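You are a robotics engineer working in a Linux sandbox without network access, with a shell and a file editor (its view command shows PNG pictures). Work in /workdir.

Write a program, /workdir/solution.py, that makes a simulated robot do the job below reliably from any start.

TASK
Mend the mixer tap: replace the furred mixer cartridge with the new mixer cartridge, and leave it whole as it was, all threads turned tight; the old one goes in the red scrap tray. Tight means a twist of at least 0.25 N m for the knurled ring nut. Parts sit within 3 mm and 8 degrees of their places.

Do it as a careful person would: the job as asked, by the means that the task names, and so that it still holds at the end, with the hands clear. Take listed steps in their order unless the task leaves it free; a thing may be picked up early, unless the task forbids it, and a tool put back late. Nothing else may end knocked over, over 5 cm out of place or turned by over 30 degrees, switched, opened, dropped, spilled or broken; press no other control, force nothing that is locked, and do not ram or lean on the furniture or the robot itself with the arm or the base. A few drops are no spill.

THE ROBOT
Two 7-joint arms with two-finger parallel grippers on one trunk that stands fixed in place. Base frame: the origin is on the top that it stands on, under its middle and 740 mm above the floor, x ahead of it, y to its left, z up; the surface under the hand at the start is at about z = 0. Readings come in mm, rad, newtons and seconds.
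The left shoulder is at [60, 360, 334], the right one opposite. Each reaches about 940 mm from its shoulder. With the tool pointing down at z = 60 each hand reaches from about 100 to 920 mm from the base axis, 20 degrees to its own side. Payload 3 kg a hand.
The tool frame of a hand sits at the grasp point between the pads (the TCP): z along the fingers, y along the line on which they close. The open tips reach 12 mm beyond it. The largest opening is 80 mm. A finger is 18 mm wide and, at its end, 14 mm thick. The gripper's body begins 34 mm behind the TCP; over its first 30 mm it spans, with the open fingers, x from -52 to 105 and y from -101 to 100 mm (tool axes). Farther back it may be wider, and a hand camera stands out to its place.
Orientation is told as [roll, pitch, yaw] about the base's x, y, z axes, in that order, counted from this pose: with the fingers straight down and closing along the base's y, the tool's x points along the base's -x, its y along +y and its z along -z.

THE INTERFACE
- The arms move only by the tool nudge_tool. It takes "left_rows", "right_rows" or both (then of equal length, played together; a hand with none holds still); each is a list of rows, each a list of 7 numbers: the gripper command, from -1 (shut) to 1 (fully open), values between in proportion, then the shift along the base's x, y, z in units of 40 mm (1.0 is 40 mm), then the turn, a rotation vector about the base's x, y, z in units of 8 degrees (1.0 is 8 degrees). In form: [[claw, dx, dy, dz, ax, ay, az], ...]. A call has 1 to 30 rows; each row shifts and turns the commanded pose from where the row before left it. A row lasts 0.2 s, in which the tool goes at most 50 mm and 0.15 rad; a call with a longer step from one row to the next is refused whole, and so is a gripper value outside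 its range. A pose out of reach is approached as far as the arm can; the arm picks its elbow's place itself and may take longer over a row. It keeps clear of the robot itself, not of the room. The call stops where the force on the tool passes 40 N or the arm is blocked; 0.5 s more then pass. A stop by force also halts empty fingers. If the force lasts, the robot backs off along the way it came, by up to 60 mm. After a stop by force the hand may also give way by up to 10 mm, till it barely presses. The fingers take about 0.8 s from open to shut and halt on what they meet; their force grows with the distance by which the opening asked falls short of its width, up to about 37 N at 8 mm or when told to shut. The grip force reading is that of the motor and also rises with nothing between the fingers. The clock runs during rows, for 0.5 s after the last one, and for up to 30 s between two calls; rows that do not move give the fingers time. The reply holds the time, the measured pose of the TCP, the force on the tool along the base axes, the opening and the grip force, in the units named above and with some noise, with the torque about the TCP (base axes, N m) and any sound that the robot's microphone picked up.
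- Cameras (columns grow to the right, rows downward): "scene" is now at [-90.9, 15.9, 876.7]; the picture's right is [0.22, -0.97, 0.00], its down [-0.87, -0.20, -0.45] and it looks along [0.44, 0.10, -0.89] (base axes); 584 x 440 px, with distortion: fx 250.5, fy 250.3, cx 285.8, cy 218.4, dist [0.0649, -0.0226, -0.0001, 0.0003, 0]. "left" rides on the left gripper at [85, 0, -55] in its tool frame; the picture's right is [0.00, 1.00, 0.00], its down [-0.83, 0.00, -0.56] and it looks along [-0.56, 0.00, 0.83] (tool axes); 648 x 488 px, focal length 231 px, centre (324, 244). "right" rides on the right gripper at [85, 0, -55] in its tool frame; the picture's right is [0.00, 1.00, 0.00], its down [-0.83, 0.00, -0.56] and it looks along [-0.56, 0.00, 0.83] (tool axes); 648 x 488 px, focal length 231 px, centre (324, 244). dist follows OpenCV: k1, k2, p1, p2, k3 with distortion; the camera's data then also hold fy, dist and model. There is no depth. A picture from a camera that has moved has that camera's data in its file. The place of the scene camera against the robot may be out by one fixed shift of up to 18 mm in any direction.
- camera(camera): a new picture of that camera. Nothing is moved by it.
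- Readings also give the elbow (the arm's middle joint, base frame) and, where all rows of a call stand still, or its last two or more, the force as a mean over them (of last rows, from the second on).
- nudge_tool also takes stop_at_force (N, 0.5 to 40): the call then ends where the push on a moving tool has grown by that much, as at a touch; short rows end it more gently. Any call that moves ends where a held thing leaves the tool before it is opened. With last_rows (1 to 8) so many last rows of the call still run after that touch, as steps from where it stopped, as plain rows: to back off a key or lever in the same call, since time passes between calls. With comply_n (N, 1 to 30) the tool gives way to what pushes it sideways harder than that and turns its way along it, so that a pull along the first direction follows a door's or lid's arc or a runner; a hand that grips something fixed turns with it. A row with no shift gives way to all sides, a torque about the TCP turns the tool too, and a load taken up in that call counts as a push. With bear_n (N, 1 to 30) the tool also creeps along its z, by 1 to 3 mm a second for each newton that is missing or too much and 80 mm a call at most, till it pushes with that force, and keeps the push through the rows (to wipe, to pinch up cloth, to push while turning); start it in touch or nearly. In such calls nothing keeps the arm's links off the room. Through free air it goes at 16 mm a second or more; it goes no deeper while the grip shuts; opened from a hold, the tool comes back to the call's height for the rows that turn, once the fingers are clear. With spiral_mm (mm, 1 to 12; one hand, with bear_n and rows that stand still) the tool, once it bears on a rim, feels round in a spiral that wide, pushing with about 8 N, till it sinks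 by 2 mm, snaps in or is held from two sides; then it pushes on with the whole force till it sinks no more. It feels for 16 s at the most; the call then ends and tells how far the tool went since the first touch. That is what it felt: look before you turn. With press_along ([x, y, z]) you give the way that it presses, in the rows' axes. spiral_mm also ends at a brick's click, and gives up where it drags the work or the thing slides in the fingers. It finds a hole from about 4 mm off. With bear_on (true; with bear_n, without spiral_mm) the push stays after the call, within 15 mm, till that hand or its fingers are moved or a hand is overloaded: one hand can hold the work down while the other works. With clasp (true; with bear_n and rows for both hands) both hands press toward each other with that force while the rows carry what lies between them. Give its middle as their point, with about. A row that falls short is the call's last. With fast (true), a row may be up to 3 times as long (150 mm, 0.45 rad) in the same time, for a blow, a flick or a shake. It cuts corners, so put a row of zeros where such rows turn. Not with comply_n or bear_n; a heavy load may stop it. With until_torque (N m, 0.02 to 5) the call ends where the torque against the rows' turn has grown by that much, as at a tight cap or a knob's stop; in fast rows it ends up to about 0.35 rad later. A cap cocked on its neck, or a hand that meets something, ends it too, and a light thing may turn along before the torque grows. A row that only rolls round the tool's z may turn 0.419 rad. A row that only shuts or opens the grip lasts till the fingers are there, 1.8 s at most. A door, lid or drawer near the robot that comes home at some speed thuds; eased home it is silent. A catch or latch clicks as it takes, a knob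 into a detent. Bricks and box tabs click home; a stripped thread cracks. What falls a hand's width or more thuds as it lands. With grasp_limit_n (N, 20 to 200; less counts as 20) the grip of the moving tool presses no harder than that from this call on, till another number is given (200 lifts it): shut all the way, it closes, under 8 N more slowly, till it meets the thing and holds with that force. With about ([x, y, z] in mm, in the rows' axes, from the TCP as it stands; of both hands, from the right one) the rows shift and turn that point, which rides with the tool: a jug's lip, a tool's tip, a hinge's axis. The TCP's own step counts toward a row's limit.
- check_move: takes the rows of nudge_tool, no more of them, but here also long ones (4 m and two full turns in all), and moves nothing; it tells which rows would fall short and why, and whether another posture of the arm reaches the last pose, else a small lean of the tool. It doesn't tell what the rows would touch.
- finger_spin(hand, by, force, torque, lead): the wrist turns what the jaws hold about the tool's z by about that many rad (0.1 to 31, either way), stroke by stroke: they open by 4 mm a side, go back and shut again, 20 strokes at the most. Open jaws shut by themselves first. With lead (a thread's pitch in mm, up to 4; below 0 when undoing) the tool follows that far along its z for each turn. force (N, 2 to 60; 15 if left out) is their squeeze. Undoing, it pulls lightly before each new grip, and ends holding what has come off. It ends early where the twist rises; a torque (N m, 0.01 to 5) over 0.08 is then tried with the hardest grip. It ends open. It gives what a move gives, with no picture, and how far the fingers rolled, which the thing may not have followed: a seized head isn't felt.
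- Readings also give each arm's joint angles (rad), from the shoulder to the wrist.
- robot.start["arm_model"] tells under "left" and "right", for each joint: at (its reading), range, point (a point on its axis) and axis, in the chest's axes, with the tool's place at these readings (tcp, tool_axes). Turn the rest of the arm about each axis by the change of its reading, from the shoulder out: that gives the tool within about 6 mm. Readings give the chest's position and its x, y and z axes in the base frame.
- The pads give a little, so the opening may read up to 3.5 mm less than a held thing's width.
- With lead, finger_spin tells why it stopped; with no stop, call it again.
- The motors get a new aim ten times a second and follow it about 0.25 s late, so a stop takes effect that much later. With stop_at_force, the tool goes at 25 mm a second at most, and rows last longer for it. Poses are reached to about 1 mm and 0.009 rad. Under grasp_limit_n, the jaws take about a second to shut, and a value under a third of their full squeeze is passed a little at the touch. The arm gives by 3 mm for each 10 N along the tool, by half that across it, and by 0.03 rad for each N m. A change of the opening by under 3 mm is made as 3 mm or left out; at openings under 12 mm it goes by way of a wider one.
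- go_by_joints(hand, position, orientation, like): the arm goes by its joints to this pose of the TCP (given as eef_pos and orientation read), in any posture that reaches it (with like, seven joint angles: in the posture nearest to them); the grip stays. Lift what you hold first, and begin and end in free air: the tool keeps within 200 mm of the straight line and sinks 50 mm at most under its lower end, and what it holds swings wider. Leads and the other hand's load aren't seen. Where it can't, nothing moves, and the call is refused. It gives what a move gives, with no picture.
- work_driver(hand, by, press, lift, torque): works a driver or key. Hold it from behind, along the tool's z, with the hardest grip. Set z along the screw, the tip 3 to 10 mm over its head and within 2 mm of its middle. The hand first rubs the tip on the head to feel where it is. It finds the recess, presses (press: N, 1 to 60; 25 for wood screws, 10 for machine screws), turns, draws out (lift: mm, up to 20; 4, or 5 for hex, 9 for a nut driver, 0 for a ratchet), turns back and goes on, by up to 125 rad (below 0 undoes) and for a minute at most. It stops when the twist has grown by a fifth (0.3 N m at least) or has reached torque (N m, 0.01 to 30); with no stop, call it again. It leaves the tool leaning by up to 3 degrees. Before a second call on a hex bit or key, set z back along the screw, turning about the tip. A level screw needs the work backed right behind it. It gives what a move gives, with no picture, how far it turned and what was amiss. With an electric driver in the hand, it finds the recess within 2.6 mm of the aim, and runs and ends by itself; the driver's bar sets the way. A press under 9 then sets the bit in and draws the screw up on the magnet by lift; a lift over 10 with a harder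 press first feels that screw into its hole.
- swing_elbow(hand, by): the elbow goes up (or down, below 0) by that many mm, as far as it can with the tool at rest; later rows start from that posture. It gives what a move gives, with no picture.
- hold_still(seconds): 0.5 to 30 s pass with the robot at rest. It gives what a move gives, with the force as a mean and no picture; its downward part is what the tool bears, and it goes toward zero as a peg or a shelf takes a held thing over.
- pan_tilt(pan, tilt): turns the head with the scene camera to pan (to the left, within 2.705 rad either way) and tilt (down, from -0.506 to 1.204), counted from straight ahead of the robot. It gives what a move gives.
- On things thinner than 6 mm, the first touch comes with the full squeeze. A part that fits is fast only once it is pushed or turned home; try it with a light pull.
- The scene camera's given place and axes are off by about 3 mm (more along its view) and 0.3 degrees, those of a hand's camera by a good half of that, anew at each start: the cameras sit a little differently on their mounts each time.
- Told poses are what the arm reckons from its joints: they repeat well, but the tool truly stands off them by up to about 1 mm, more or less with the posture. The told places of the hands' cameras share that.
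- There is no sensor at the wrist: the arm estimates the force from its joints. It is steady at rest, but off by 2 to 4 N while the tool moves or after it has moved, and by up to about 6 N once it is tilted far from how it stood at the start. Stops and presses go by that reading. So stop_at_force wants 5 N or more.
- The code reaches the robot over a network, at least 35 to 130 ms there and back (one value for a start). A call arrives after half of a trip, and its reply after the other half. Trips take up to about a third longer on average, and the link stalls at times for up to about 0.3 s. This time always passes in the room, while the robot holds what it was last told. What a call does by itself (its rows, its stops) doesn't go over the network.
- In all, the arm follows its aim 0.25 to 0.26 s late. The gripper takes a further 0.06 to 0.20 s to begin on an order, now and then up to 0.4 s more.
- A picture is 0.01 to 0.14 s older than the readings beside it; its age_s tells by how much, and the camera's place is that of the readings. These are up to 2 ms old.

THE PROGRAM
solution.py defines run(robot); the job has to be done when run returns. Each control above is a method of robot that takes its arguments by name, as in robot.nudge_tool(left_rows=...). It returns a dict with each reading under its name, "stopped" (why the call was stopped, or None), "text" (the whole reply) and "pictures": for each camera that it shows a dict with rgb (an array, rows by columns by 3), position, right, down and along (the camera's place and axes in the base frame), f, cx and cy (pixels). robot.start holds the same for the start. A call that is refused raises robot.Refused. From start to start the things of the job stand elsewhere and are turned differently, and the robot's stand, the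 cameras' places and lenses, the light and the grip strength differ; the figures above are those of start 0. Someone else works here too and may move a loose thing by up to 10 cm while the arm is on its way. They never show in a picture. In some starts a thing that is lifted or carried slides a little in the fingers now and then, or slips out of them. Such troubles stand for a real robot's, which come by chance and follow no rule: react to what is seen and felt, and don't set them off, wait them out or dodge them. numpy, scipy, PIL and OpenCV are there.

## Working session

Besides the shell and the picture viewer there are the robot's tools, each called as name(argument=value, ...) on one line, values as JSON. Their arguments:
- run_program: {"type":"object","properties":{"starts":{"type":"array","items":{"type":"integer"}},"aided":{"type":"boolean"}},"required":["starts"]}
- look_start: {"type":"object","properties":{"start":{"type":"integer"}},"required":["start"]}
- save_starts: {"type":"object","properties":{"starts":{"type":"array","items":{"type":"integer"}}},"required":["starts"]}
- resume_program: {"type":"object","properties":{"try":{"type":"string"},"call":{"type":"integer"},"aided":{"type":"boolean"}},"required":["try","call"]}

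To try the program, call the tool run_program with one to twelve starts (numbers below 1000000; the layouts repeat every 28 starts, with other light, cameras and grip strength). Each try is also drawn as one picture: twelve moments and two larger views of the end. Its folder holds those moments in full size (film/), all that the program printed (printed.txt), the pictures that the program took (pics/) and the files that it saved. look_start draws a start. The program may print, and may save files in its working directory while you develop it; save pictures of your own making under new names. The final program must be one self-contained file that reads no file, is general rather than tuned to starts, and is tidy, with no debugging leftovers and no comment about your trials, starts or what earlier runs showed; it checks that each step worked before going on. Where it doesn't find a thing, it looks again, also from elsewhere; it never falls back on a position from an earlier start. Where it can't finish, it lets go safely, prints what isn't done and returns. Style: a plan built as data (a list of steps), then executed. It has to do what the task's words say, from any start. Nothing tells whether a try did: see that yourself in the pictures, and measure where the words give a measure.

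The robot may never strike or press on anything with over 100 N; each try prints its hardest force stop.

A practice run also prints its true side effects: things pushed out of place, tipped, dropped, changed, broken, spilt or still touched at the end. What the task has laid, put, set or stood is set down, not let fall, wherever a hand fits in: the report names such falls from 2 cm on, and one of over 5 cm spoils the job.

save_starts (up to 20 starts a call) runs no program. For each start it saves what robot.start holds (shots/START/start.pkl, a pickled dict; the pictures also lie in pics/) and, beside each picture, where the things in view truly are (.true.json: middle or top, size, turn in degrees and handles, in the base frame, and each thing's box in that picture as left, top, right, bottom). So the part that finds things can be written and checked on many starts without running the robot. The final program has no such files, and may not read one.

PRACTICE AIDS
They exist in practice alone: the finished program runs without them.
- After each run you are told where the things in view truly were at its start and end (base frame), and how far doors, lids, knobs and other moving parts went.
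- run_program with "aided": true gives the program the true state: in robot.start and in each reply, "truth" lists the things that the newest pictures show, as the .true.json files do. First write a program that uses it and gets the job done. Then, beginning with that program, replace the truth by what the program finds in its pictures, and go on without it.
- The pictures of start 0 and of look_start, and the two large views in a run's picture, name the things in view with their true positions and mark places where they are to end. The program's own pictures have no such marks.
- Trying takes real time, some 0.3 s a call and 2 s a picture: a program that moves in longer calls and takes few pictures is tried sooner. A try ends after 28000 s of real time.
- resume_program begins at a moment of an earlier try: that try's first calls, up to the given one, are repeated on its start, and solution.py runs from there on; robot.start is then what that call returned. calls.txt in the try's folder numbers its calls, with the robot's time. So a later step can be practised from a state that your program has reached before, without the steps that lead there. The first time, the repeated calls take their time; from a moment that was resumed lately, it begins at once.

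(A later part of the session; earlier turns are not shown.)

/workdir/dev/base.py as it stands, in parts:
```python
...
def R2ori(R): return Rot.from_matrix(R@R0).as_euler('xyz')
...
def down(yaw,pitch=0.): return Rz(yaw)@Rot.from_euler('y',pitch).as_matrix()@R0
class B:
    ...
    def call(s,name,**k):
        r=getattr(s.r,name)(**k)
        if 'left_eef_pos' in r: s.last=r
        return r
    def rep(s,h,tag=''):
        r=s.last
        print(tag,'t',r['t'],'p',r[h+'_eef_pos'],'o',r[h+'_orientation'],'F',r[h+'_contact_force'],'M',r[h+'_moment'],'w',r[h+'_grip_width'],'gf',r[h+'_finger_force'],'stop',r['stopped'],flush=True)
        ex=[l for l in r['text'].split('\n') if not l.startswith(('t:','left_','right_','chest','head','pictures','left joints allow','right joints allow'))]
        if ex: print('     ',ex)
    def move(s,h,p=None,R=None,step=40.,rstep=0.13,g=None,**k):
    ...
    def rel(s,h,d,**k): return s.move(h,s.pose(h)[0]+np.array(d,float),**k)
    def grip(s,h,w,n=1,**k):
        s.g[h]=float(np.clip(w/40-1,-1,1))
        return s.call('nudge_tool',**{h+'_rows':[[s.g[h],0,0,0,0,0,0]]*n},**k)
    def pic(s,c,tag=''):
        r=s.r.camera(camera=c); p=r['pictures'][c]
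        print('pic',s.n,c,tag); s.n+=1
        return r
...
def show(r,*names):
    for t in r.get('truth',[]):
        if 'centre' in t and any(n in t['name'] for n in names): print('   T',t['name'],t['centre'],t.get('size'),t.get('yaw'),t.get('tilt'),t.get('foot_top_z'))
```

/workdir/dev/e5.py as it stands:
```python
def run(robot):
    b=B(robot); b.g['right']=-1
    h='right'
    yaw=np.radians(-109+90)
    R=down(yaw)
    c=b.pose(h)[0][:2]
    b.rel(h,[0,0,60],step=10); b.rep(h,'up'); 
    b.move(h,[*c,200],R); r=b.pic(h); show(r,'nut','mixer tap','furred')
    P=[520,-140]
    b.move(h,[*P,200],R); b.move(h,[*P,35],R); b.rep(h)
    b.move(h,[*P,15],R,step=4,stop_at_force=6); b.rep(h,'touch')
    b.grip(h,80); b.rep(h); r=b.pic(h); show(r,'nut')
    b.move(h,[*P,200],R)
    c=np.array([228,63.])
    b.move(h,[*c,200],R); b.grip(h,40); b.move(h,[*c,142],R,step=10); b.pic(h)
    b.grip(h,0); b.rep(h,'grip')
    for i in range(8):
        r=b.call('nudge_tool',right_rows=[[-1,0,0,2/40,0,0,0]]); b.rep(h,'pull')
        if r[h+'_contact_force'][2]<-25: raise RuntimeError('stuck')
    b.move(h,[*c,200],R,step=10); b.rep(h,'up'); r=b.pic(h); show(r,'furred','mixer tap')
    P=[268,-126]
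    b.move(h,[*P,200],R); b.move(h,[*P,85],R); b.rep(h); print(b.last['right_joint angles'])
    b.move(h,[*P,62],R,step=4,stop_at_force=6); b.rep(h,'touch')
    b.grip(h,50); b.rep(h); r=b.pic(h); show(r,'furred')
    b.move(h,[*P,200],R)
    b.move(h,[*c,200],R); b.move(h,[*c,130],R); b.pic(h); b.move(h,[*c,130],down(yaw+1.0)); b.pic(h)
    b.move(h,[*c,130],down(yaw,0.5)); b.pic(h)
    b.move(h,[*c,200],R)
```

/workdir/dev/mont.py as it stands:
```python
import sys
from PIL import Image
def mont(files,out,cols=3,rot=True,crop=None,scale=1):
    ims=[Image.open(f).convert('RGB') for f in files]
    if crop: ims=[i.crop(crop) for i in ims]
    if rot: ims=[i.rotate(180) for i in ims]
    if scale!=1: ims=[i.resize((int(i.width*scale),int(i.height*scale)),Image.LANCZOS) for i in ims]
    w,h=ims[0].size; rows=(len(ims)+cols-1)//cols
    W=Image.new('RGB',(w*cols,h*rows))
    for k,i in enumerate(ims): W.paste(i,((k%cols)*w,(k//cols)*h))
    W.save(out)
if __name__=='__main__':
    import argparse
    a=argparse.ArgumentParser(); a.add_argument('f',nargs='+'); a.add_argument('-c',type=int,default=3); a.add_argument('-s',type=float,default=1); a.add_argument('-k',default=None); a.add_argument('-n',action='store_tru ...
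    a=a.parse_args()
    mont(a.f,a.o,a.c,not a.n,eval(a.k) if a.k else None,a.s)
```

resume_program(try="007_start9", call=70, aided=true)

```text
start 9: the program crashed; ended at 231 s after 4 calls; force stops 0; side effects: mixer nut is still touched; picture: runs/008_start9/film.png
truly, at the start (base frame, mm): mixer tap middle [202.0, 72.0, 53.0], turned -109.0 degrees; new mixer cartridge middle [259.0, 291.0, 44.0], turned -79.0 degrees; tap lever middle [201.0, 73.0, 150.0], turned -109.0 degrees; chrome shroud middle [228.0, 64.0, 109.0], turned -109.0 degrees; red scrap tray top [268.0, -136.0, 4.0], turned -94.0 degrees; leaflet middle [467.0, 129.0, 133.0], turned -93.0 degrees; grey spares tray middle [261.0, 291.0, 6.0], turned -79.0 degrees
truly, at the end (base frame, mm): mixer tap middle [202.0, 72.0, 53.0], turned -109.0 degrees; new mixer cartridge middle [259.0, 291.0, 44.0], turned -79.0 degrees; stop ring middle [432.0, -280.0, 5.0], turned -109.0 degrees; tap lever middle [482.0, -267.0, 18.0], turned -126.0 degrees; knurled ring nut middle [229.0, 61.0, 185.0], turned 58.0 degrees; chrome shroud middle [430.0, -189.0, 16.0], turned -109.0 degrees; furred mixer cartridge middle [227.0, 63.0, 115.0], turned -109.0 degrees; red scrap tray top [268.0, -136.0, 4.0], turned -94.0 degrees; leaflet middle [467.0, 129.0, 133.0], turned -93.0 degrees; red scrap tray middle [268.0, -136.0, 15.0], turned -94.0 degrees; grey spares tray middle [261.0, 291.0, 6.0], turned -79.0 degrees
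up t 227.7 p [228.6, 62.0, 190.7] o [-0.012, 0.014, -1.29] F [-0.1, 0.3, -0.1] M [0.1, -0.08, -0.08] w 48.1 gf 35.8 stop None
pic 0 right 
   T mixer tap [202.0, 72.0, 53.0] [150.0, 185.0, 105.0] -109.0 0 [0.0, 105.0]
   T knurled ring nut [228.0, 63.0, 185.0] [49.0, 49.0, 18.0] 58.0 1 [176.0, 194.0]
   T furred mixer cartridge [227.0, 63.0, 115.0] [35.0, 38.0, 79.0] -109.0 0 [75.0, 154.0]
SHORT t 230.8 p [228.2, 61.1, 197.6] o [-0.002, 0.002, -0.546] F [-0.7, 0.0, -2.3] M [0.05, -0.16, -0.12] w 48.1 gf 35.8 stop None
      ['right hand out of reach, approached as far as the arm can: row 1 (row 1: joint 2, 7 at its end (1 is at the shoulder); short by 37.0 mm and 0.035 rad)']
Traceback (most recent call last):
  File "solution.py", line 57, in run
    b.move(h,[*P,200],R); b.move(h,[*P,35],R); b.rep(h)
    ~~~~~~^^^^^^^^^^^^^^
  File "solution.py", line 32, in move
    s.rep(h,'SHORT'); raise RuntimeError('short')
                      ^^^^^^^^^^^^^^^^^^^^^^^^^^^
RuntimeError: short
```

View /workdir/runs/008_start9/film.png

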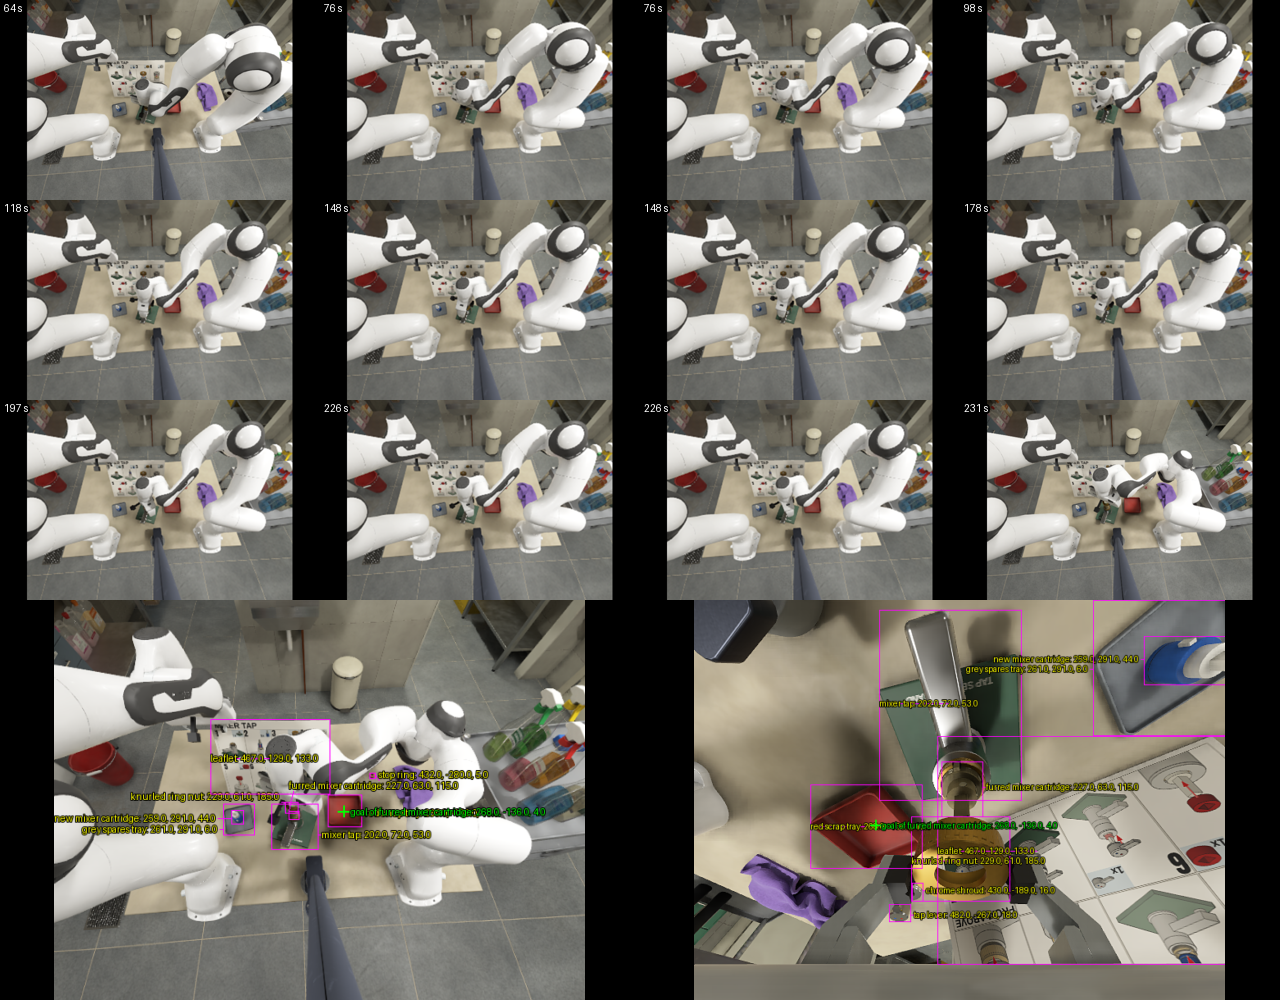

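```bash
cd /workdir; python3 - <<'E'
s=open('dev/e5.py').read()
s=s.replace("""    b.move(h,[*c,200],R); r=b.pic(h); show(r,'nut','mixer tap','furred')""","""    print(b.last['right_joint angles'])
    b.rel(h,[0,0,100]); b.call('go_by_joints',hand=h,position=[*c,290],orientation=[0,0,yaw],like=[0.553, -0.351, 0.592, 2.334, 0.215, 1.112, 1.353]); b.rep(h,'gbj');print(b.last['right_joint angles'])
    b.move(h,[*c,200],R); r=b.pic(h); show(r,'nut','mixer tap','furred')""")
open('dev/e5.py','w').write(s)
E
cat dev/base.py dev/e5.py > solution.py
```

```text
(no output)
```

resume_program(try="007_start9", call=70, aided=true)

```text
start 9: the program ran to its end; ended at 281 s after 40 calls; force stops 1, the hardest at 40 N; side effects: none; picture: runs/009_start9/film.png
truly, at the start (base frame, mm): mixer tap middle [202.0, 72.0, 53.0], turned -109.0 degrees; new mixer cartridge middle [259.0, 291.0, 44.0], turned -79.0 degrees; tap lever middle [201.0, 73.0, 150.0], turned -109.0 degrees; chrome shroud middle [228.0, 64.0, 109.0], turned -109.0 degrees; red scrap tray top [268.0, -136.0, 4.0], turned -94.0 degrees; leaflet middle [467.0, 129.0, 133.0], turned -93.0 degrees; grey spares tray middle [261.0, 291.0, 6.0], turned -79.0 degrees
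truly, at the end (base frame, mm): mixer tap middle [202.0, 72.0, 53.0], turned -109.0 degrees; new mixer cartridge middle [259.0, 291.0, 44.0], turned -79.0 degrees; stop ring middle [432.0, -280.0, 5.0], turned -109.0 degrees; knurled ring nut middle [520.0, -139.0, 9.0], turned 70.0 degrees; chrome shroud middle [430.0, -189.0, 16.0], turned -109.0 degrees; furred mixer cartridge middle [267.0, -125.0, 44.0], turned -109.0 degrees; red scrap tray top [268.0, -136.0, 4.0], turned -94.0 degrees; red scrap tray middle [268.0, -136.0, 15.0], turned -94.0 degrees; grey spares tray middle [261.0, 291.0, 6.0], turned -79.0 degrees; leaflet middle [570.0, 125.0, 133.0], turned -70.0 degrees
.2, -0.1] w 9.6 gf 36.5 stop None
      ['stops so far: 1, the hardest at 40 N']
pull t 258.7 p [228.4, 63.0, 147.5] o [0.002, 0.005, -0.33] F [-0.7, -0.2, -0.6] M [0.11, -0.22, -0.22] w 9.6 gf 36.0 stop None
      ['stops so far: 1, the hardest at 40 N']
pull t 259.4 p [228.8, 63.0, 149.4] o [0.002, 0.004, -0.33] F [-0.5, 0.1, -1.4] M [0.01, -0.23, -0.24] w 9.6 gf 35.6 stop None
      ['stops so far: 1, the hardest at 40 N']
pull t 260.2 p [228.6, 62.6, 151.0] o [0.0, 0.005, -0.33] F [0.9, 0.3, -0.1] M [0.0, -0.02, -0.24] w 9.6 gf 36.2 stop None
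      ['stops so far: 1, the hardest at 40 N']
pull t 261.0 p [228.4, 62.9, 153.4] o [0.0, 0.005, -0.33] F [-0.5, -1.4, 0.5] M [0.17, -0.19, -0.2] w 9.6 gf 35.9 stop None
      ['stops so far: 1, the hardest at 40 N']
pull t 261.8 p [228.8, 62.7, 155.3] o [0.002, 0.004, -0.33] F [0.7, 0.4, -1.1] M [-0.06, -0.07, -0.2] w 9.6 gf 36.2 stop None
      ['stops so far: 1, the hardest at 40 N']
pull t 262.5 p [228.7, 62.8, 157.5] o [0.002, 0.004, -0.33] F [-0.6, 0.3, -1.3] M [-0.03, -0.11, -0.22] w 9.6 gf 35.7 stop None
      ['stops so far: 1, the hardest at 40 N']
up t 264.1 p [228.4, 62.7, 200.5] o [0.002, 0.005, -0.33] F [0.4, -0.2, 0.3] M [0.06, -0.04, -0.18] w 9.6 gf 36.0 stop None
      ['stops so far: 1, the hardest at 40 N']
pic 3 right 
   T mixer tap [202.0, 72.0, 53.0] [150.0, 185.0, 105.0] -109.0 0 [0.0, 105.0]
   T furred mixer cartridge [227.0, 63.0, 173.0] [35.0, 38.0, 79.0] -109.0 0 [134.0, 213.0]
 t 267.0 p [268.1, -126.1, 85.4] o [-0.002, 0.0, -0.326] F [-0.3, -1.1, 0.2] M [0.12, -0.22, 0.03] w 9.6 gf 36.5 stop None
      ['stops so far: 1, the hardest at 40 N']
[0.262, -0.049, 0.625, 2.985, 0.136, 0.199, 1.079]
touch t 268.7 p [269.1, -125.7, 70.0] o [0.004, 0.0, -0.335] F [-0.3, 0.1, 1.6] M [0.26, 0.0, -0.12] w 9.6 gf 35.9 stop stopped in row 6 (right hand): the force on the tool changed by as much as was asked; the commanded pose now lies on the row's line, as far along as the tool got
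      ['stops so far: 1, the hardest at 40 N', "stopped in row 6 (right hand): the force on the tool changed by as much as was asked; the commanded pose now lies on the row's line, as far along as the tool got"]
 t 270.7 p [269.0, -125.7, 70.0] o [0.002, 0.003, -0.338] F [1.5, 0.3, 1.1] M [0.04, 0.04, -0.15] w 49.7 gf 0.0 stop None
      ['stops so far: 1, the hardest at 40 N']
pic 4 right 
   T furred mixer cartridge [267.0, -125.0, 44.0] [35.0, 38.0, 79.0] -109.0 0 [4.0, 83.0]
pic 5 right 
pic 6 right 
pic 7 right
```

```bash
cd /workdir; grep -v "stops so far: 1, the hardest at 40 N'\]$" runs/009_start9/printed.txt | head -24 | cut -c1-260;  python3 dev/mont.py $(ls runs/009_start9/pics/*right.png | tail -6) -k "(124,188,524,488)" -s 1.5
```

```text
up t 227.7 p [228.4, 62.2, 190.6] o [-0.012, 0.014, -1.29] F [-0.5, 0.4, -0.3] M [0.09, -0.11, -0.1] w 48.1 gf 35.9 stop None
[-0.443, 0.747, 1.618, 2.466, -0.935, 0.972, -3.152]
gbj t 235.9 p [228.2, 62.5, 289.7] o [0.002, 0.004, -0.325] F [-0.2, 0.0, -1.5] M [0.05, -0.11, -0.16] w 48.1 gf 35.7 stop None
[0.449, -0.3, 0.721, 2.433, 0.246, 0.951, 1.328]
pic 0 right 
   T mixer tap [202.0, 72.0, 53.0] [150.0, 185.0, 105.0] -109.0 0 [0.0, 105.0]
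   T knurled ring nut [228.0, 62.0, 188.0] [49.0, 49.0, 18.0] 70.0 1 [178.0, 197.0]
   T furred mixer cartridge [227.0, 63.0, 115.0] [35.0, 38.0, 79.0] -109.0 0 [75.0, 154.0]
 t 241.8 p [519.6, -139.4, 87.6] o [-0.005, 0.007, -0.331] F [0.2, 0.2, -0.9] M [-0.01, -0.12, -0.06] w 48.1 gf 35.1 stop stopped in row 5 (right hand): the force on the tool passed its limit at 40 N (the readings are from after the stop); the commanded pose i
      ['stops so far: 1, the hardest at 40 N', 'stopped in row 5 (right hand): the force on the tool passed its limit at 40 N (the readings are from after the stop); the commanded pose is now the measured one']
touch t 246.3 p [519.7, -139.3, 22.0] o [-0.004, -0.001, -0.331] F [-0.9, 0.1, -0.1] M [0.1, -0.09, -0.04] w 48.1 gf 36.0 stop stopped in row 19 (right hand): the force on the tool changed by as much as was asked; the commanded pose now lies on the row's line,
      ['stops so far: 1, the hardest at 40 N', "stopped in row 19 (right hand): the force on the tool changed by as much as was asked; the commanded pose now lies on the row's line, as far along as the tool got"]
 t 248.2 p [520.5, -140.7, 21.8] o [-0.001, -0.002, -0.33] F [0.7, 0.4, -0.1] M [0.0, 0.04, -0.06] w 80.1 gf 0.1 stop None
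pic 1 right 
   T knurled ring nut [520.0, -139.0, 9.0] [49.0, 49.0, 18.0] 70.0 0 [0.0, 18.0]
pic 2 right 
grip t 256.4 p [228.5, 63.0, 141.7] o [0.002, 0.004, -0.33] F [-0.1, 0.0, 2.2] M [0.02, -0.09, -0.02] w 9.6 gf 35.9 stop None
pull t 257.2 p [228.6, 62.9, 143.4] o [0.002, 0.005, -0.33] F [-0.5, 0.4, 0.0] M [0.01, -0.13, -0.11] w 9.6 gf 36.0 stop None
pull t 257.9 p [228.6, 62.9, 144.9] o [0.002, 0.005, -0.33] F [-0.5, 0.1, -0.4] M [0.1, -0.2, -0.1] w 9.6 gf 36.5 stop None
pull t 258.7 p [228.4, 63.0, 147.5] o [0.002, 0.005, -0.33] F [-0.7, -0.2, -0.6] M [0.11, -0.22, -0.22] w 9.6 gf 36.0 stop None
pull t 259.4 p [228.8, 63.0, 149.4] o [0.002, 0.004, -0.33] F [-0.5, 0.1, -1.4] M [0.01, -0.23, -0.24] w 9.6 gf 35.6 stop None
pull t 260.2 p [228.6, 62.6, 151.0] o [0.0, 0.005, -0.33] F [0.9, 0.3, -0.1] M [0.0, -0.02, -0.24] w 9.6 gf 36.2 stop None
pull t 261.0 p [228.4, 62.9, 153.4] o [0.0, 0.005, -0.33] F [-0.5, -1.4, 0.5] M [0.17, -0.19, -0.2] w 9.6 gf 35.9 stop None
pull t 261.8 p [228.8, 62.7, 155.3] o [0.002, 0.004, -0.33] F [0.7, 0.4, -1.1] M [-0.06, -0.07, -0.2] w 9.6 gf 36.2 stop None
```

View /workdir/m0.png

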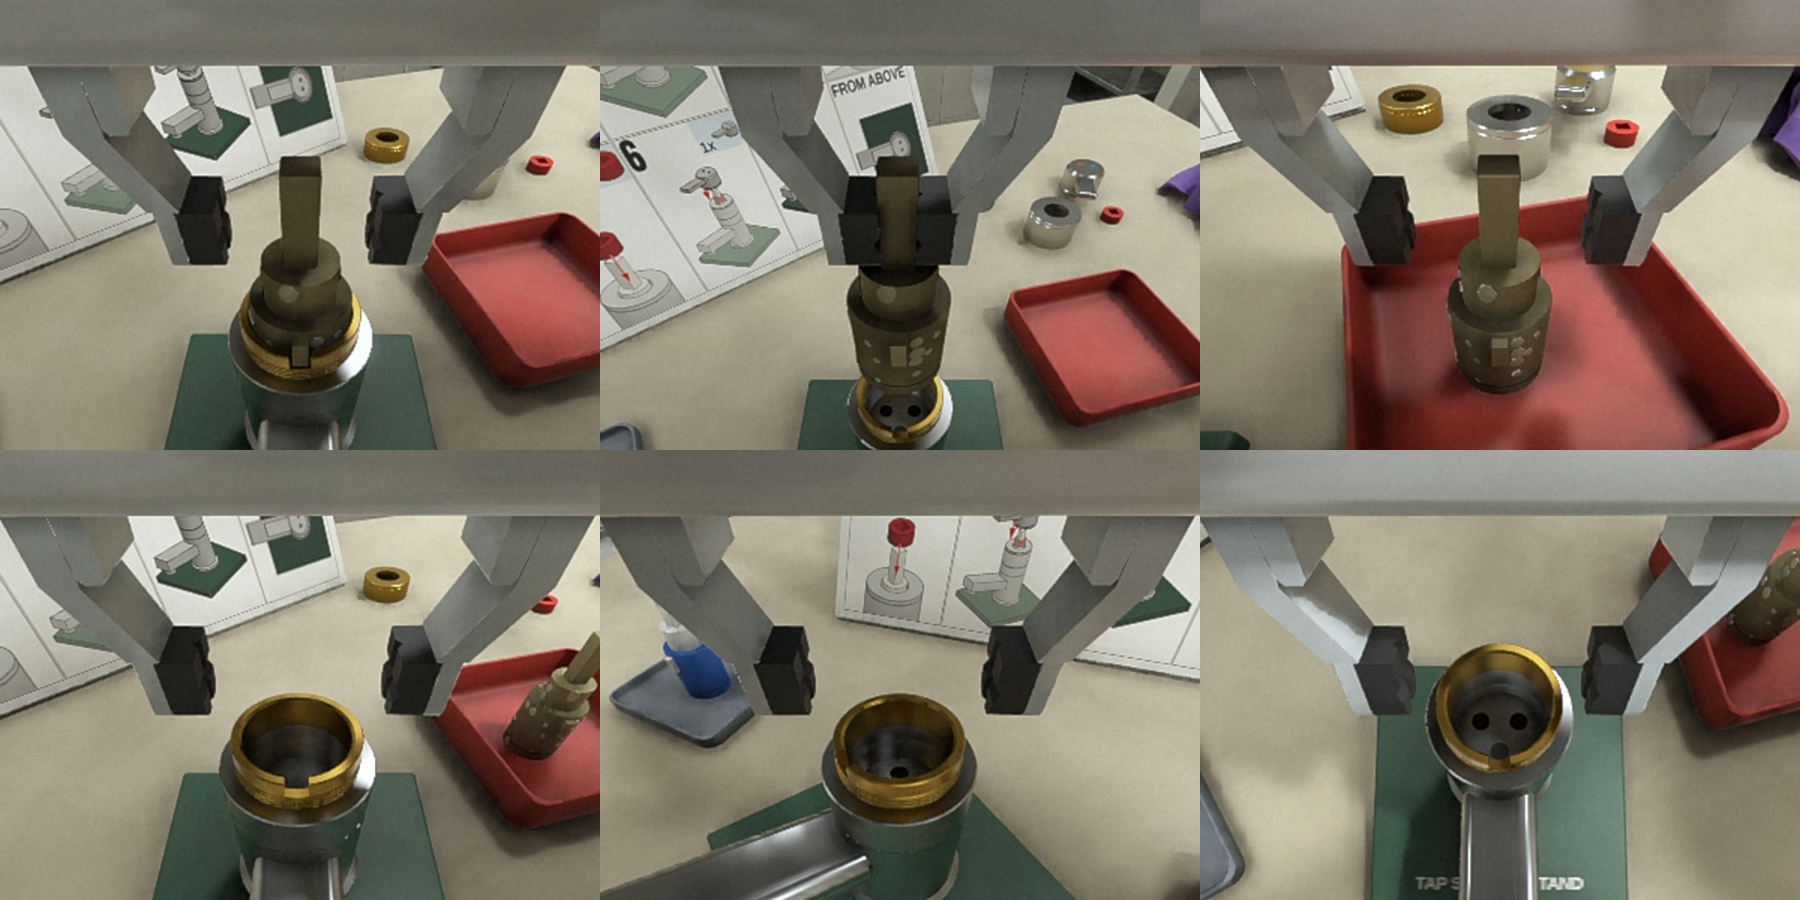

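```bash
cd /workdir; cat > dev/kin.py <<'E'
import numpy as np
from scipy.spatial.transform import Rotation as Rot
UP,OFF,FORE,WR,TOOL=316.,82.5,384.,88.,207.
LIM=np.array([[-2.86234, 2.86234], [-1.72788, 1.72788], [-2.86234, 2.86234], [0.10472, 3.03687], [-2.86234, 2.86234], [-0.57596, 3.12414], [-3.64774, 2.07694]])
SH={'left':np.array([60,360,334.]),'right':np.array([60,-360,334.])}
def rot(ax,a):
    a=np.asarray(a,float); c,s=np.cos(a),np.sin(a); R=np.zeros(a.shape+(3,3))
    i,j=(ax+1)%3,(ax+2)%3
    R[...,ax,ax]=1; R[...,i,i]=c; R[...,j,j]=c; R[...,i,j]=-s; R[...,j,i]=s
    return R
LINK=np.array([[0,0,0],[0,0,0],[OFF,0,UP],[-OFF,0,FORE],[0,0,0],[-WR,0,0],[0,0,TOOL]])
def frames(h,q):
    q=np.atleast_2d(q); m=-1 if h=='left' else 1
    R=np.eye(3); p=SH[h]+np.zeros((len(q),3)); Rs=[];ps=[]
    for k in range(7):
        R=R@(rot(1,q[:,k]) if k%2 else rot(2,m*q[:,k]))
        p=p+R@LINK[k]; Rs.append(R); ps.append(p)
    return np.stack(Rs,1),np.stack(ps,1)
def ang(a,b,n): return np.arctan2((np.cross(a,b)*n).sum(-1),(a*b).sum(-1))
def ik(h,p,R,q7=None):
    m=-1 if h=='left' else 1
    if q7 is None: q7=np.arange(LIM[6,0],LIM[6,1],0.03)
    R6=R@rot(2,-m*q7); z=R[:,2]; a6=R6[:,:,1]
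    W=p-TOOL*z+WR*R6[:,:,0]-SH[h]; d=np.linalg.norm(W,axis=1); v=W/d[:,None]
    a,b=np.hypot(UP,OFF),np.hypot(FORE,OFF); da,db=np.arctan2(OFF,UP),np.arctan2(OFF,FORE)
    out=[]
    with np.errstate(invalid='ignore'):
        psi=np.arccos((a*a+d*d-b*b)/(2*a*d))+da; phi=np.arccos((b*b+d*d-a*a)/(2*b*d))+db
        vx,vz=(v*R6[:,:,0]).sum(1),v@z
        for s in (1,-1):
            q6=np.arctan2(-vx,vz)+s*np.arccos(np.cos(phi)/np.hypot(vx,vz))
            a5=np.cos(q6)[:,None]*z-np.sin(q6)[:,None]*R6[:,:,0]
            e=(v*np.cos(phi)[:,None]-a5)/np.sin(phi)[:,None]
            a3=v*np.cos(psi)[:,None]+e*np.sin(psi)[:,None]; a4=np.cross(e,v)
            for t in (1,-1):
                q1=np.arctan2(t*a3[:,1],t*a3[:,0]); q2=t*np.arccos(a3[:,2])
                a2=np.stack([-np.sin(q1),np.cos(q1),0*q1],1)
                out.append(np.stack([m*q1,q2,m*ang(a2,a4,a3),psi+phi,m*ang(a4,a6,a5),(q6+1.5)%(2*np.pi)-1.5,q7],1))
    Q=np.concatenate(out)
    return Q[(Q>LIM[:,0]).all(1)&(Q<LIM[:,1]).all(1)]
def margin(Q): return np.minimum(Q-LIM[:,0],LIM[:,1]-Q)
E
cat > dev/t1.py <<'E'
import sys; sys.path.insert(0,'dev')
from kin import *; from base import *
import json
np.set_printoptions(precision=2,suppress=True,linewidth=150)
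for s in (0,4,11):
    d=pickle.load(open(f'shots/{s}/start.pkl','rb'))
    for h in ('left','right'):
        q=np.array(d[h+'_joint angles']); Rs,ps=frames(h,q)
        print(ps[0,-1]-d[h+'_eef_pos'],R2ori(Rs[0,-1])-d[h+'_orientation'],ps[0,2]-d[h+'_elbow'])
        Q=ik(h,ps[0,-1],Rs[0,-1],q[6:7]); print(Q,q)
E
python3 dev/t1.py; python3 dev/mont.py shots/18/pics/000_scene.png shots/22/pics/000_scene.png -n -c 2 -s 1.6
```

```text
[ 0.11 -0.42  0.21] [ 0. -0. -0.] [-0.34 -0.4  -0.14]
[[-0.23 -0.61 -0.05  2.49 -0.03  1.27 -0.27]] [-0.23 -0.61 -0.05  2.49 -0.03  1.26 -0.27]
[-0.18 -0.52 -0.38] [-0. -0.  0.] [-0.62 -0.11 -0.02]
[[ 0.63  0.04  0.09  2.   -0.    1.1   0.72]] [ 0.63  0.04  0.09  2.   -0.01  1.1   0.72]
[0.17 0.06 0.2 ] [-0.  0.  0.] [ 0.05 -0.13  0.03]
[[ 0.45  0.12  0.11  1.92 -0.01  1.11  0.57]] [ 0.45  0.12  0.11  1.92 -0.01  1.11  0.57]
[0.27 0.13 0.49] [ 0. -0.  0.] [-0.23 -0.23  0.36]
[[-0.13 -0.58 -0.06  2.45 -0.03  1.27 -0.17]] [-0.13 -0.58 -0.06  2.45 -0.03  1.27 -0.17]
[0.29 0.1  0.53] [-0. -0.  0.] [-0.43  0.07  0.03]
[[ 0.32  0.15  0.1   1.84 -0.02  1.15  0.43]] [ 0.32  0.15  0.1   1.84 -0.02  1.15  0.43]
[0.38 0.43 0.23] [-0.  0.  0.] [ 0.28  0.39 -0.02]
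[[-0.2  -0.51 -0.    2.55 -0.    1.11 -0.21]] [-0.2  -0.51 -0.    2.55 -0.    1.1  -0.21]
```

View /workdir/m0.png

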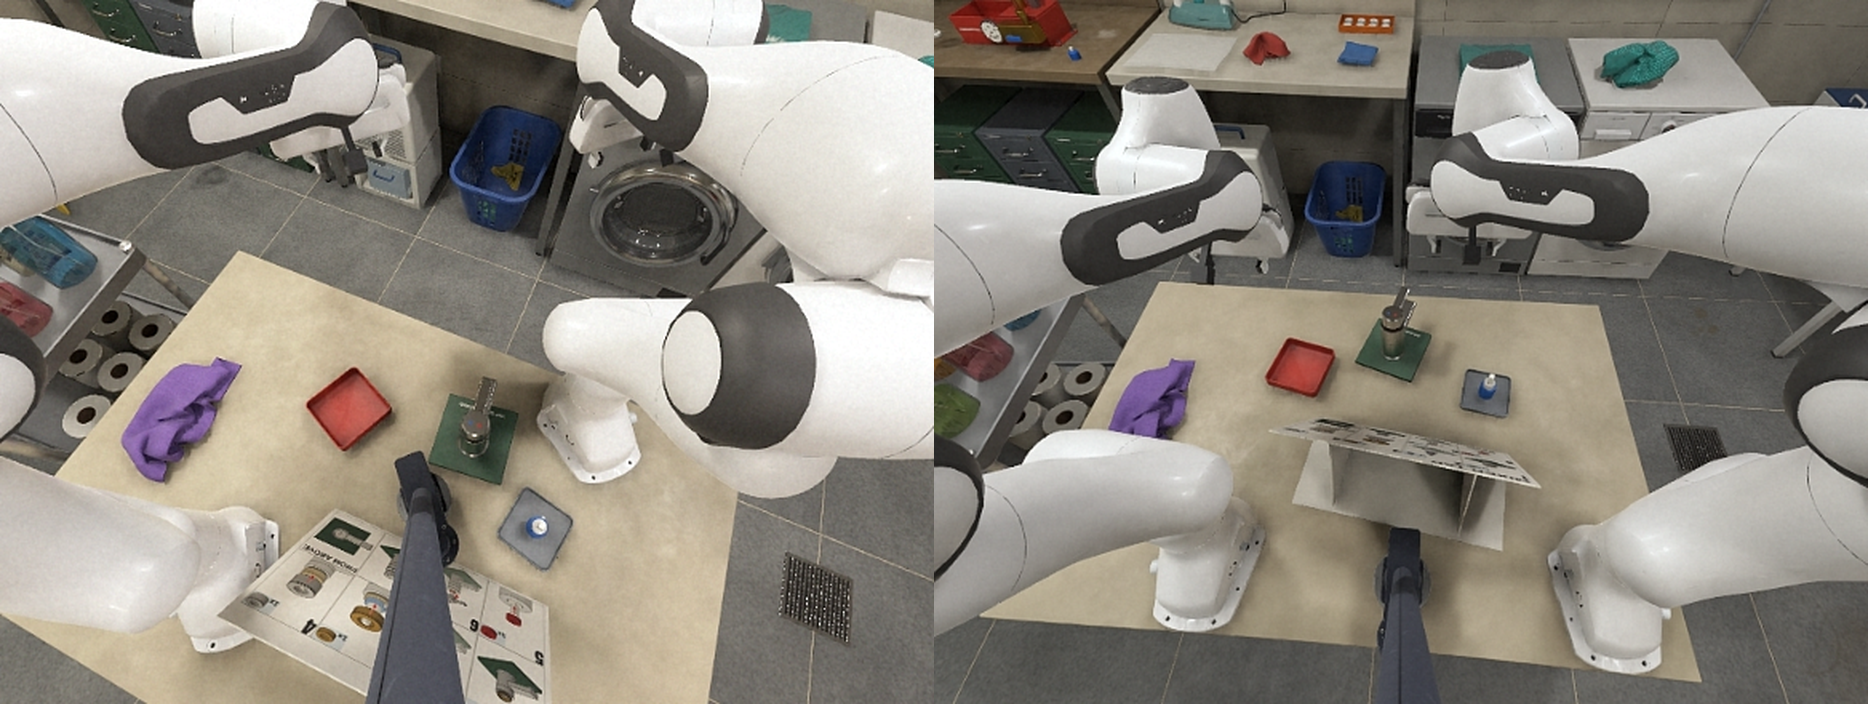

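```bash
cd /workdir; cat > dev/t2.py <<'E'
import sys; sys.path.insert(0,'dev')
from kin import *; from base import *
import kin
np.set_printoptions(precision=2,suppress=True,linewidth=150)
import matplotlib; matplotlib.use('Agg'); import matplotlib.pyplot as plt
kin.LIM[0]=[-4,4]; kin.LIM[6]=[-4,4]
fig,ax=plt.subplots(2,4,figsize=(18,8))
for k,z in enumerate((30,70,130,220)):
    X=[]
    for r in np.arange(120,420,5.):
        Q=ik('right',np.array([60+r,-360,z]),down(0),np.arange(-np.pi,np.pi,0.02))
        if len(Q)==0: continue
        Rs,ps=frames('right',Q)
        m=margin(Q)[:,1:6].min(1)
        X+=[(r,np.degrees(q[6]),mm,p[2,2]) for q,mm,p in zip(Q,m,ps)]
    X=np.array(X); o=np.argsort(X[:,2]); X=X[o]
    c=ax[0,k].scatter(X[:,0],X[:,1],c=X[:,2],s=6,vmin=0,vmax=.5); plt.colorbar(c); ax[0,k].set_title(f'margin z={z}')
    c=ax[1,k].scatter(X[:,0],X[:,1],c=X[:,3],s=6,vmin=200,vmax=660); plt.colorbar(c); ax[1,k].set_title('elbow z')
plt.tight_layout(); plt.savefig('m0.png',dpi=90)
E
python3 dev/t2.py
```

```text
Traceback (most recent call last):
  File "/workdir/dev/t2.py", line 5, in <module>
    import matplotlib; matplotlib.use('Agg'); import matplotlib.pyplot as plt
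    ^^^^^^^^^^^^^^^^^
ModuleNotFoundError: No module named 'matplotlib'
```

View /workdir/m0.png

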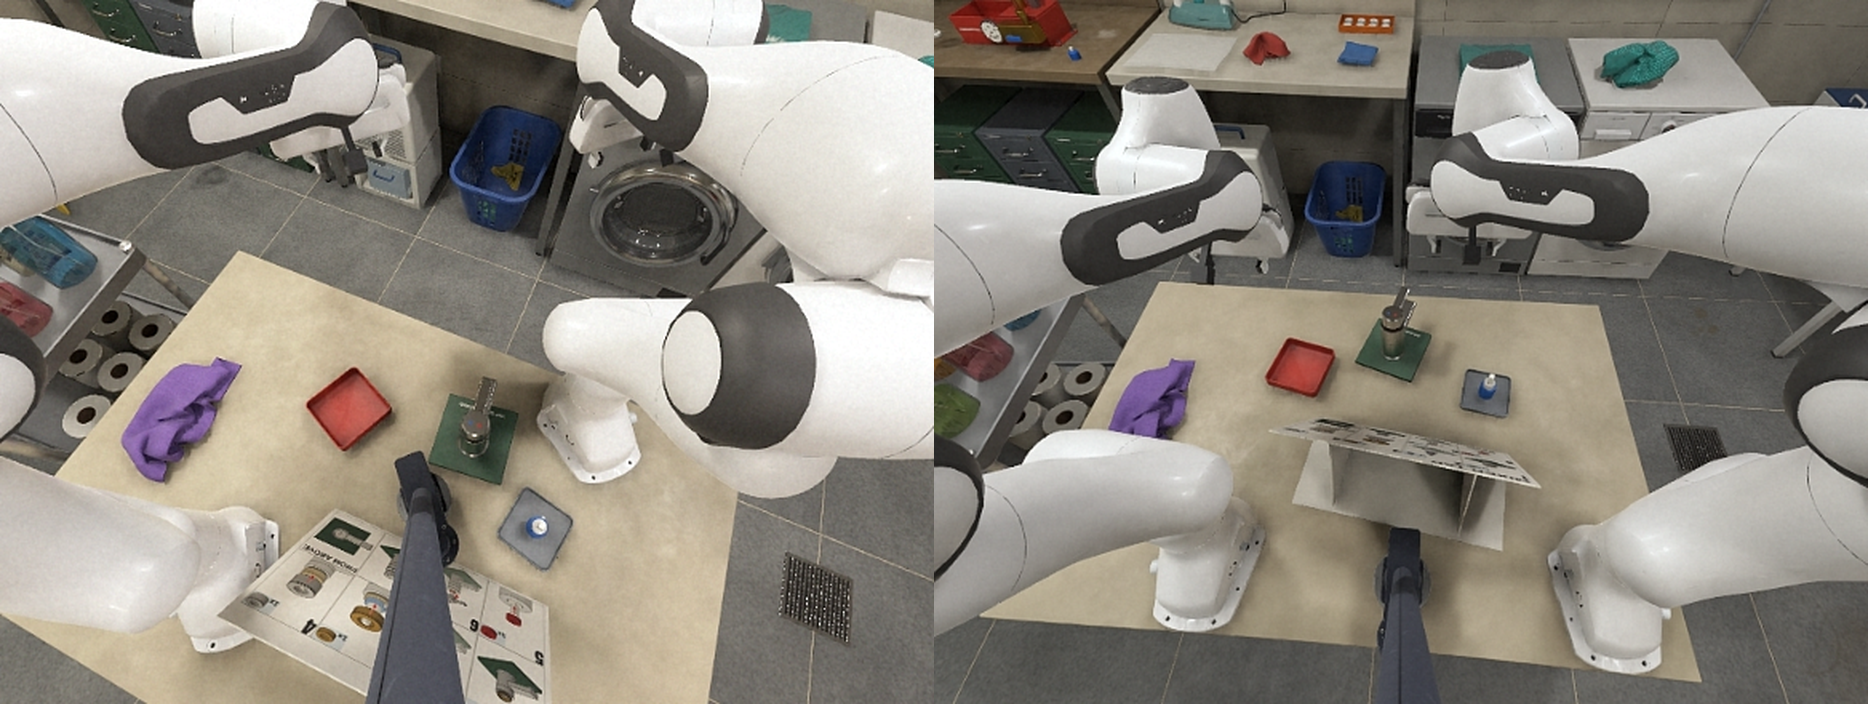

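```bash
cd /workdir; cat > dev/t2.py <<'E'
import sys; sys.path.insert(0,'dev')
from kin import *; from base import *
import kin
kin.LIM[0]=[-4,4]; kin.LIM[6]=[-4,4]
for z in (70,130,220):
    print('z',z,' beta: margin*100/elbow z(cm)')
    for r in (150,165,180,200,230,260,290,330):
        line=f'{r:4d} '
        for be in range(0,181,15):
            Q=ik('right',np.array([60+r,-360,z]),down(0),np.radians([be+.01]))
            if len(Q):
                Rs,ps=frames('right',Q); m=margin(Q)[:,1:6].min(1); i=np.argmax(m+ps[:,2,2]/1e4)
                line+=f'{be:3d}:{m[i]*100:2.0f}/{ps[i,2,2]/10:2.0f} '
            else: line+=' '*10
        print(line)
E
python3 dev/t2.py
```

```text
z 70  beta: margin*100/elbow z(cm)
 150                                                                                 120: 1/65 135: 5/65 150: 7/65                     
 165                                                                       105: 0/65 120: 5/65 135: 9/64 150: 8/64                     
 180                                                                       105: 4/64 120: 9/64 135:13/64 150:10/64                     
 200                                                              90: 4/63 105:10/64 120:15/64 135:19/64 150:11/64                     
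 230                                                              90: 2/60 105:18/62 120:24/63 135:28/63 150:13/63                     
 260                                45: 1/64                               105:11/61 120:21/62 135:25/62 150:15/62                     
 290            15: 0/65  30: 4/65  45: 9/63                                         120:13/60 135:19/61 150:17/61                     
 330   0:11/64  15:12/64  30:16/64  45:21/62                                         120: 1/58 135:11/59 150:15/60                     
z 130  beta: margin*100/elbow z(cm)
 150                                                                                           135: 3/65 150: 5/66                     
 165                                                                                 120: 3/64 135: 7/65 150: 9/66                     
 180                                                                                 120: 4/64 135:11/65 150:10/65                     
 200                                                                                 120: 2/63 135:10/65 150:12/65                     
 230                                                                                           135: 7/64 150:11/65                     
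 260                                                                                           135: 3/63 150: 8/64                     
 290                      30: 2/64  45: 7/56                                                             150: 5/63                     
 330   0: 9/66  15:10/66  30:14/64  45:19/57                                                                                           
z 220  beta: margin*100/elbow z(cm)
 150                                                                                                                                   
 165                                                                                                                                   
 180                                                                                                                                   
 200                                                                                                                                   
 230                                                                                                                                   
 260                                45: 5/43                                                                                           
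 290   0: 3/63  15: 4/62  30: 8/58  45:13/47                                                                                           
 330   0:14/65  15:16/64  30:19/60  45:24/49                                                                                           
```

```bash
cd /workdir; sed -i "s/'left joints allow','right joints allow'/'left joints allow','right joints allow','stops so far','stopped in row'/" dev/base.py; sed -i "s/'stop',r\['stopped'\],flush/'stop',(r['stopped'] or '')[:110],flush/" dev/base.py; cat > dev/e6.py <<'E'
np.set_printoptions(precision=3,suppress=True,linewidth=150)
def run(robot):
    b=B(robot); b.g['right']=0
    h='right'
    yaw=np.radians(-109+90); R=down(yaw); c=np.array([228.2,63.])
    def gbj(p,R,be=0):
        Q=ik(h,np.array(p,float),R); q0=np.array(b.last[h+'_joint angles'])
        Rs,ps=frames(h,Q); k=np.argmin(np.abs(Q[:,4]-be)+0.05*np.abs(Q-q0).sum(1)); q=Q[k]
        b.call('go_by_joints',hand=h,position=[float(x) for x in p],orientation=list(map(float,R2ori(R))),like=list(map(float,q)))
        b.rep(h,'gbj'); print('   want',q,'\n   got ',np.array(b.last[h+'_joint angles']))
    n=np.array([260.5,291.3]); Rn=down(np.radians(11))
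    gbj([*c,220],R); gbj([*n,200],Rn); gbj([*n,130],Rn,0.3); gbj([*n,130],Rn,-0.3); gbj([*n,130],Rn,0); b.pic(h)
    b.move(h,[*n,71],Rn,step=10); b.rep(h); b.pic(h)
    b.grip(h,0); b.rep(h,'grip'); b.move(h,[*n,200],Rn,step=20); r=b.pic(h); show(r,'new')
    gbj([*c,200],R); b.move(h,[*c,178],R,step=10); b.rep(h); r=b.pic(h); show(r,'new')
    b.move(h,[*c,136],R,step=3,stop_at_force=7); b.rep(h,'insert'); r=b.pic(h); show(r,'new')
E
cat dev/kin.py dev/base.py dev/e6.py > solution.py
```

```text
(no output)
```

resume_program(try="009_start9", call=110, aided=true)

```text
start 9: the program crashed; ended at 286 s after 3 calls; force stops 1, the hardest at 40 N; side effects: none; picture: runs/010_start9/film.png
truly, at the start (base frame, mm): mixer tap middle [202.0, 72.0, 53.0], turned -109.0 degrees; new mixer cartridge middle [259.0, 291.0, 44.0], turned -79.0 degrees; tap lever middle [201.0, 73.0, 150.0], turned -109.0 degrees; chrome shroud middle [228.0, 64.0, 109.0], turned -109.0 degrees; red scrap tray top [268.0, -136.0, 4.0], turned -94.0 degrees; leaflet middle [467.0, 129.0, 133.0], turned -93.0 degrees; grey spares tray middle [261.0, 291.0, 6.0], turned -79.0 degrees
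truly, at the end (base frame, mm): mixer tap middle [202.0, 72.0, 53.0], turned -109.0 degrees; new mixer cartridge middle [259.0, 291.0, 44.0], turned -79.0 degrees; knurled ring nut middle [520.0, -139.0, 9.0], turned 70.0 degrees; chrome shroud middle [430.0, -189.0, 16.0], turned -109.0 degrees; furred mixer cartridge middle [267.0, -125.0, 44.0], turned -109.0 degrees; red scrap tray top [268.0, -136.0, 4.0], turned -94.0 degrees; grey spares tray middle [261.0, 291.0, 6.0], turned -79.0 degrees; leaflet middle [570.0, 125.0, 133.0], turned -70.0 degrees
gbj t 283.8 p [227.7, 63.0, 220.0] o [0.002, 0.004, -0.332] F [0.7, 0.5, 0.8] M [-0.02, 0.03, -0.03] w 49.7 gf 0.0 stop 
   want [ 1.092 -0.106  0.101  2.513  0.016  0.734  1.512] 
   got  [ 1.045 -0.108  0.148  2.515  0.03   0.731  1.503]
gbj t 285.9 p [260.0, 291.3, 200.2] o [0.0, 0.002, 0.188] F [0.6, -0.9, 0.3] M [0.13, -0.09, -0.09] w 49.7 gf 0.0 stop 
   want [ 1.245  0.539  0.032  1.652 -0.02   0.951  1.092] 
   got  [ 1.229  0.539  0.051  1.651 -0.03   0.953  1.103]
Traceback (most recent call last):
  File "solution.py", line 100, in run
    gbj([*c,220],R); gbj([*n,200],Rn); gbj([*n,130],Rn,0.3); gbj([*n,130],Rn,-0.3); gbj([*n,130],Rn,0); b.pic(h)
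                                       ~~~^^^^^^^^^^^^^^^^^
  File "solution.py", line 97, in gbj
    b.call('go_by_joints',hand=h,position=[float(x) for x in p],orientation=list(map(float,R2ori(R))),like=list(map(float,q)))
    ~~~~~~^^^^^^^^^^^^^^^^^^^^^^^^^^^^^^^^^^^^^^^^^^^^^^^^^^^^^^^^^^^^^^^^^^^^^^^^^^^^^^^^^^^^^^^^^^^^^^^^^^^^^^^^^^^^^^^^^^^^
  File "solution.py", line 54, in call
    r=getattr(s.r,name)(**k)
Refused: it found no way there; nothing moved
```

```bash
cd /workdir; cat > dev/e7.py <<'E'
np.set_printoptions(precision=3,suppress=True,linewidth=150)
def run(robot):
    b=B(robot); log=[]
    def gbj(h,p,R):
        Q=ik(h,np.array(p,float),R); q0=np.array(b.last[h+'_joint angles'])
        k=np.argmin(np.abs(Q-q0).sum(1)-5*np.minimum(margin(Q).min(1),.4)); q=Q[k]
        try:
            b.call('go_by_joints',hand=h,position=[float(x) for x in p],orientation=list(map(float,R2ori(R))),like=list(map(float,q)))
        except robot.Refused as e: print('refused',e)
        b.rep(h,'gbj'); print('   want',q,'\n   got ',np.array(b.last[h+'_joint angles']))
    def pic(c):
        r=b.pic(c); log.append((c,r['pictures'][c],np.array(b.last['left_joint angles']),np.array(b.last['right_joint angles'])))
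    gbj('right',[250,-200,420],down(np.radians(140),-0.5)); pic('right'); pic('scene')
    gbj('left',[420,300,420],down(np.radians(-120),-0.7)); pic('left'); 
    gbj('right',[420,-100,420],down(np.radians(90),-0.8)); pic('left'); pic('right'); pic('scene')
    gbj('right',[-80,-170,420],down(np.radians(90),-0.3)); pic('right'); pic('scene')
    gbj('right',[330,-50,420],down(np.radians(175),-0.5)); pic('right')
    pickle.dump(log,open('log.pkl','wb'))
E
cat dev/kin.py dev/base.py dev/e7.py > solution.py
```

```text
(no output)
```

run_program(starts=[9])

```text
start 9: the program ran to its end; ended at 18 s after 14 calls; force stops 0; side effects: none; picture: runs/011_start9/film.png
truly, at the start (base frame, mm): mixer tap middle [202.0, 72.0, 53.0], turned -109.0 degrees; new mixer cartridge middle [259.0, 291.0, 44.0], turned -79.0 degrees; tap lever middle [201.0, 73.0, 150.0], turned -109.0 degrees; chrome shroud middle [228.0, 64.0, 109.0], turned -109.0 degrees; red scrap tray top [268.0, -136.0, 4.0], turned -94.0 degrees; leaflet middle [467.0, 129.0, 133.0], turned -93.0 degrees; grey spares tray middle [261.0, 291.0, 6.0], turned -79.0 degrees
truly, at the end (base frame, mm): mixer tap middle [202.0, 72.0, 53.0], turned -109.0 degrees; new mixer cartridge middle [259.0, 291.0, 44.0], turned -79.0 degrees; tap lever middle [201.0, 73.0, 150.0], turned -109.0 degrees; chrome shroud middle [228.0, 64.0, 109.0], turned -109.0 degrees; red scrap tray top [268.0, -136.0, 4.0], turned -94.0 degrees; leaflet middle [467.0, 129.0, 133.0], turned -93.0 degrees; red scrap tray middle [268.0, -136.0, 15.0], turned -94.0 degrees; grey spares tray middle [261.0, 291.0, 6.0], turned -79.0 degrees
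gbj t 4.2 p [250.4, -199.9, 419.9] o [0.002, -0.501, 2.443] F [1.0, 2.0, -0.9] M [0.04, 0.12, -0.03] w 80.1 gf 0.0 stop 
   want [ 0.277 -0.892  0.038  2.602  0.448  1.707 -2.148] 
   got  [ 0.281 -0.888  0.035  2.601  0.445  1.707 -2.145]
pic 0 right 
pic 1 scene 
gbj t 8.3 p [420.0, 300.5, 420.3] o [0.004, -0.701, -2.1] F [-1.0, 0.5, -1.8] M [-0.19, -0.13, -0.34] w 80.1 gf 0.1 stop 
   want [-0.054 -0.379 -0.077  2.271  0.518  1.694 -2.268] 
   got  [-0.01  -0.38  -0.115  2.271  0.51   1.688 -2.262]
pic 2 left 
gbj t 10.0 p [420.5, -100.2, 419.8] o [0.0, -0.801, 1.571] F [-1.1, 2.3, 0.7] M [-0.28, -0.12, -0.03] w 80.1 gf 0.1 stop 
   want [ 0.346 -0.531  0.044  2.518  0.923  1.022 -1.638] 
   got  [ 0.347 -0.531  0.042  2.519  0.923  1.023 -1.641]
pic 3 left 
pic 4 right 
pic 5 scene 
gbj t 13.7 p [-80.1, -170.5, 419.9] o [0.002, -0.303, 1.571] F [-0.3, 1.3, 0.3] M [-0.01, -0.01, -0.07] w 80.1 gf 0.1 stop 
   want [ 1.513 -1.488  0.474  2.79   0.455  1.502  0.102] 
   got  [ 1.56  -1.471  0.456  2.796  0.424  1.482  0.141]
pic 6 right 
pic 7 scene 
gbj t 17.8 p [330.2, -49.9, 419.4] o [0.004, -0.503, 3.052] F [0.0, 0.9, -1.7] M [-0.05, 0.01, -0.09] w 80.1 gf 0.1 stop 
   want [ 1.556 -0.365 -0.763  2.114  0.153  1.597 -2.208] 
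   got  [ 1.518 -0.349 -0.733  2.112  0.168  1.602 -2.222]
pic 8 right
```

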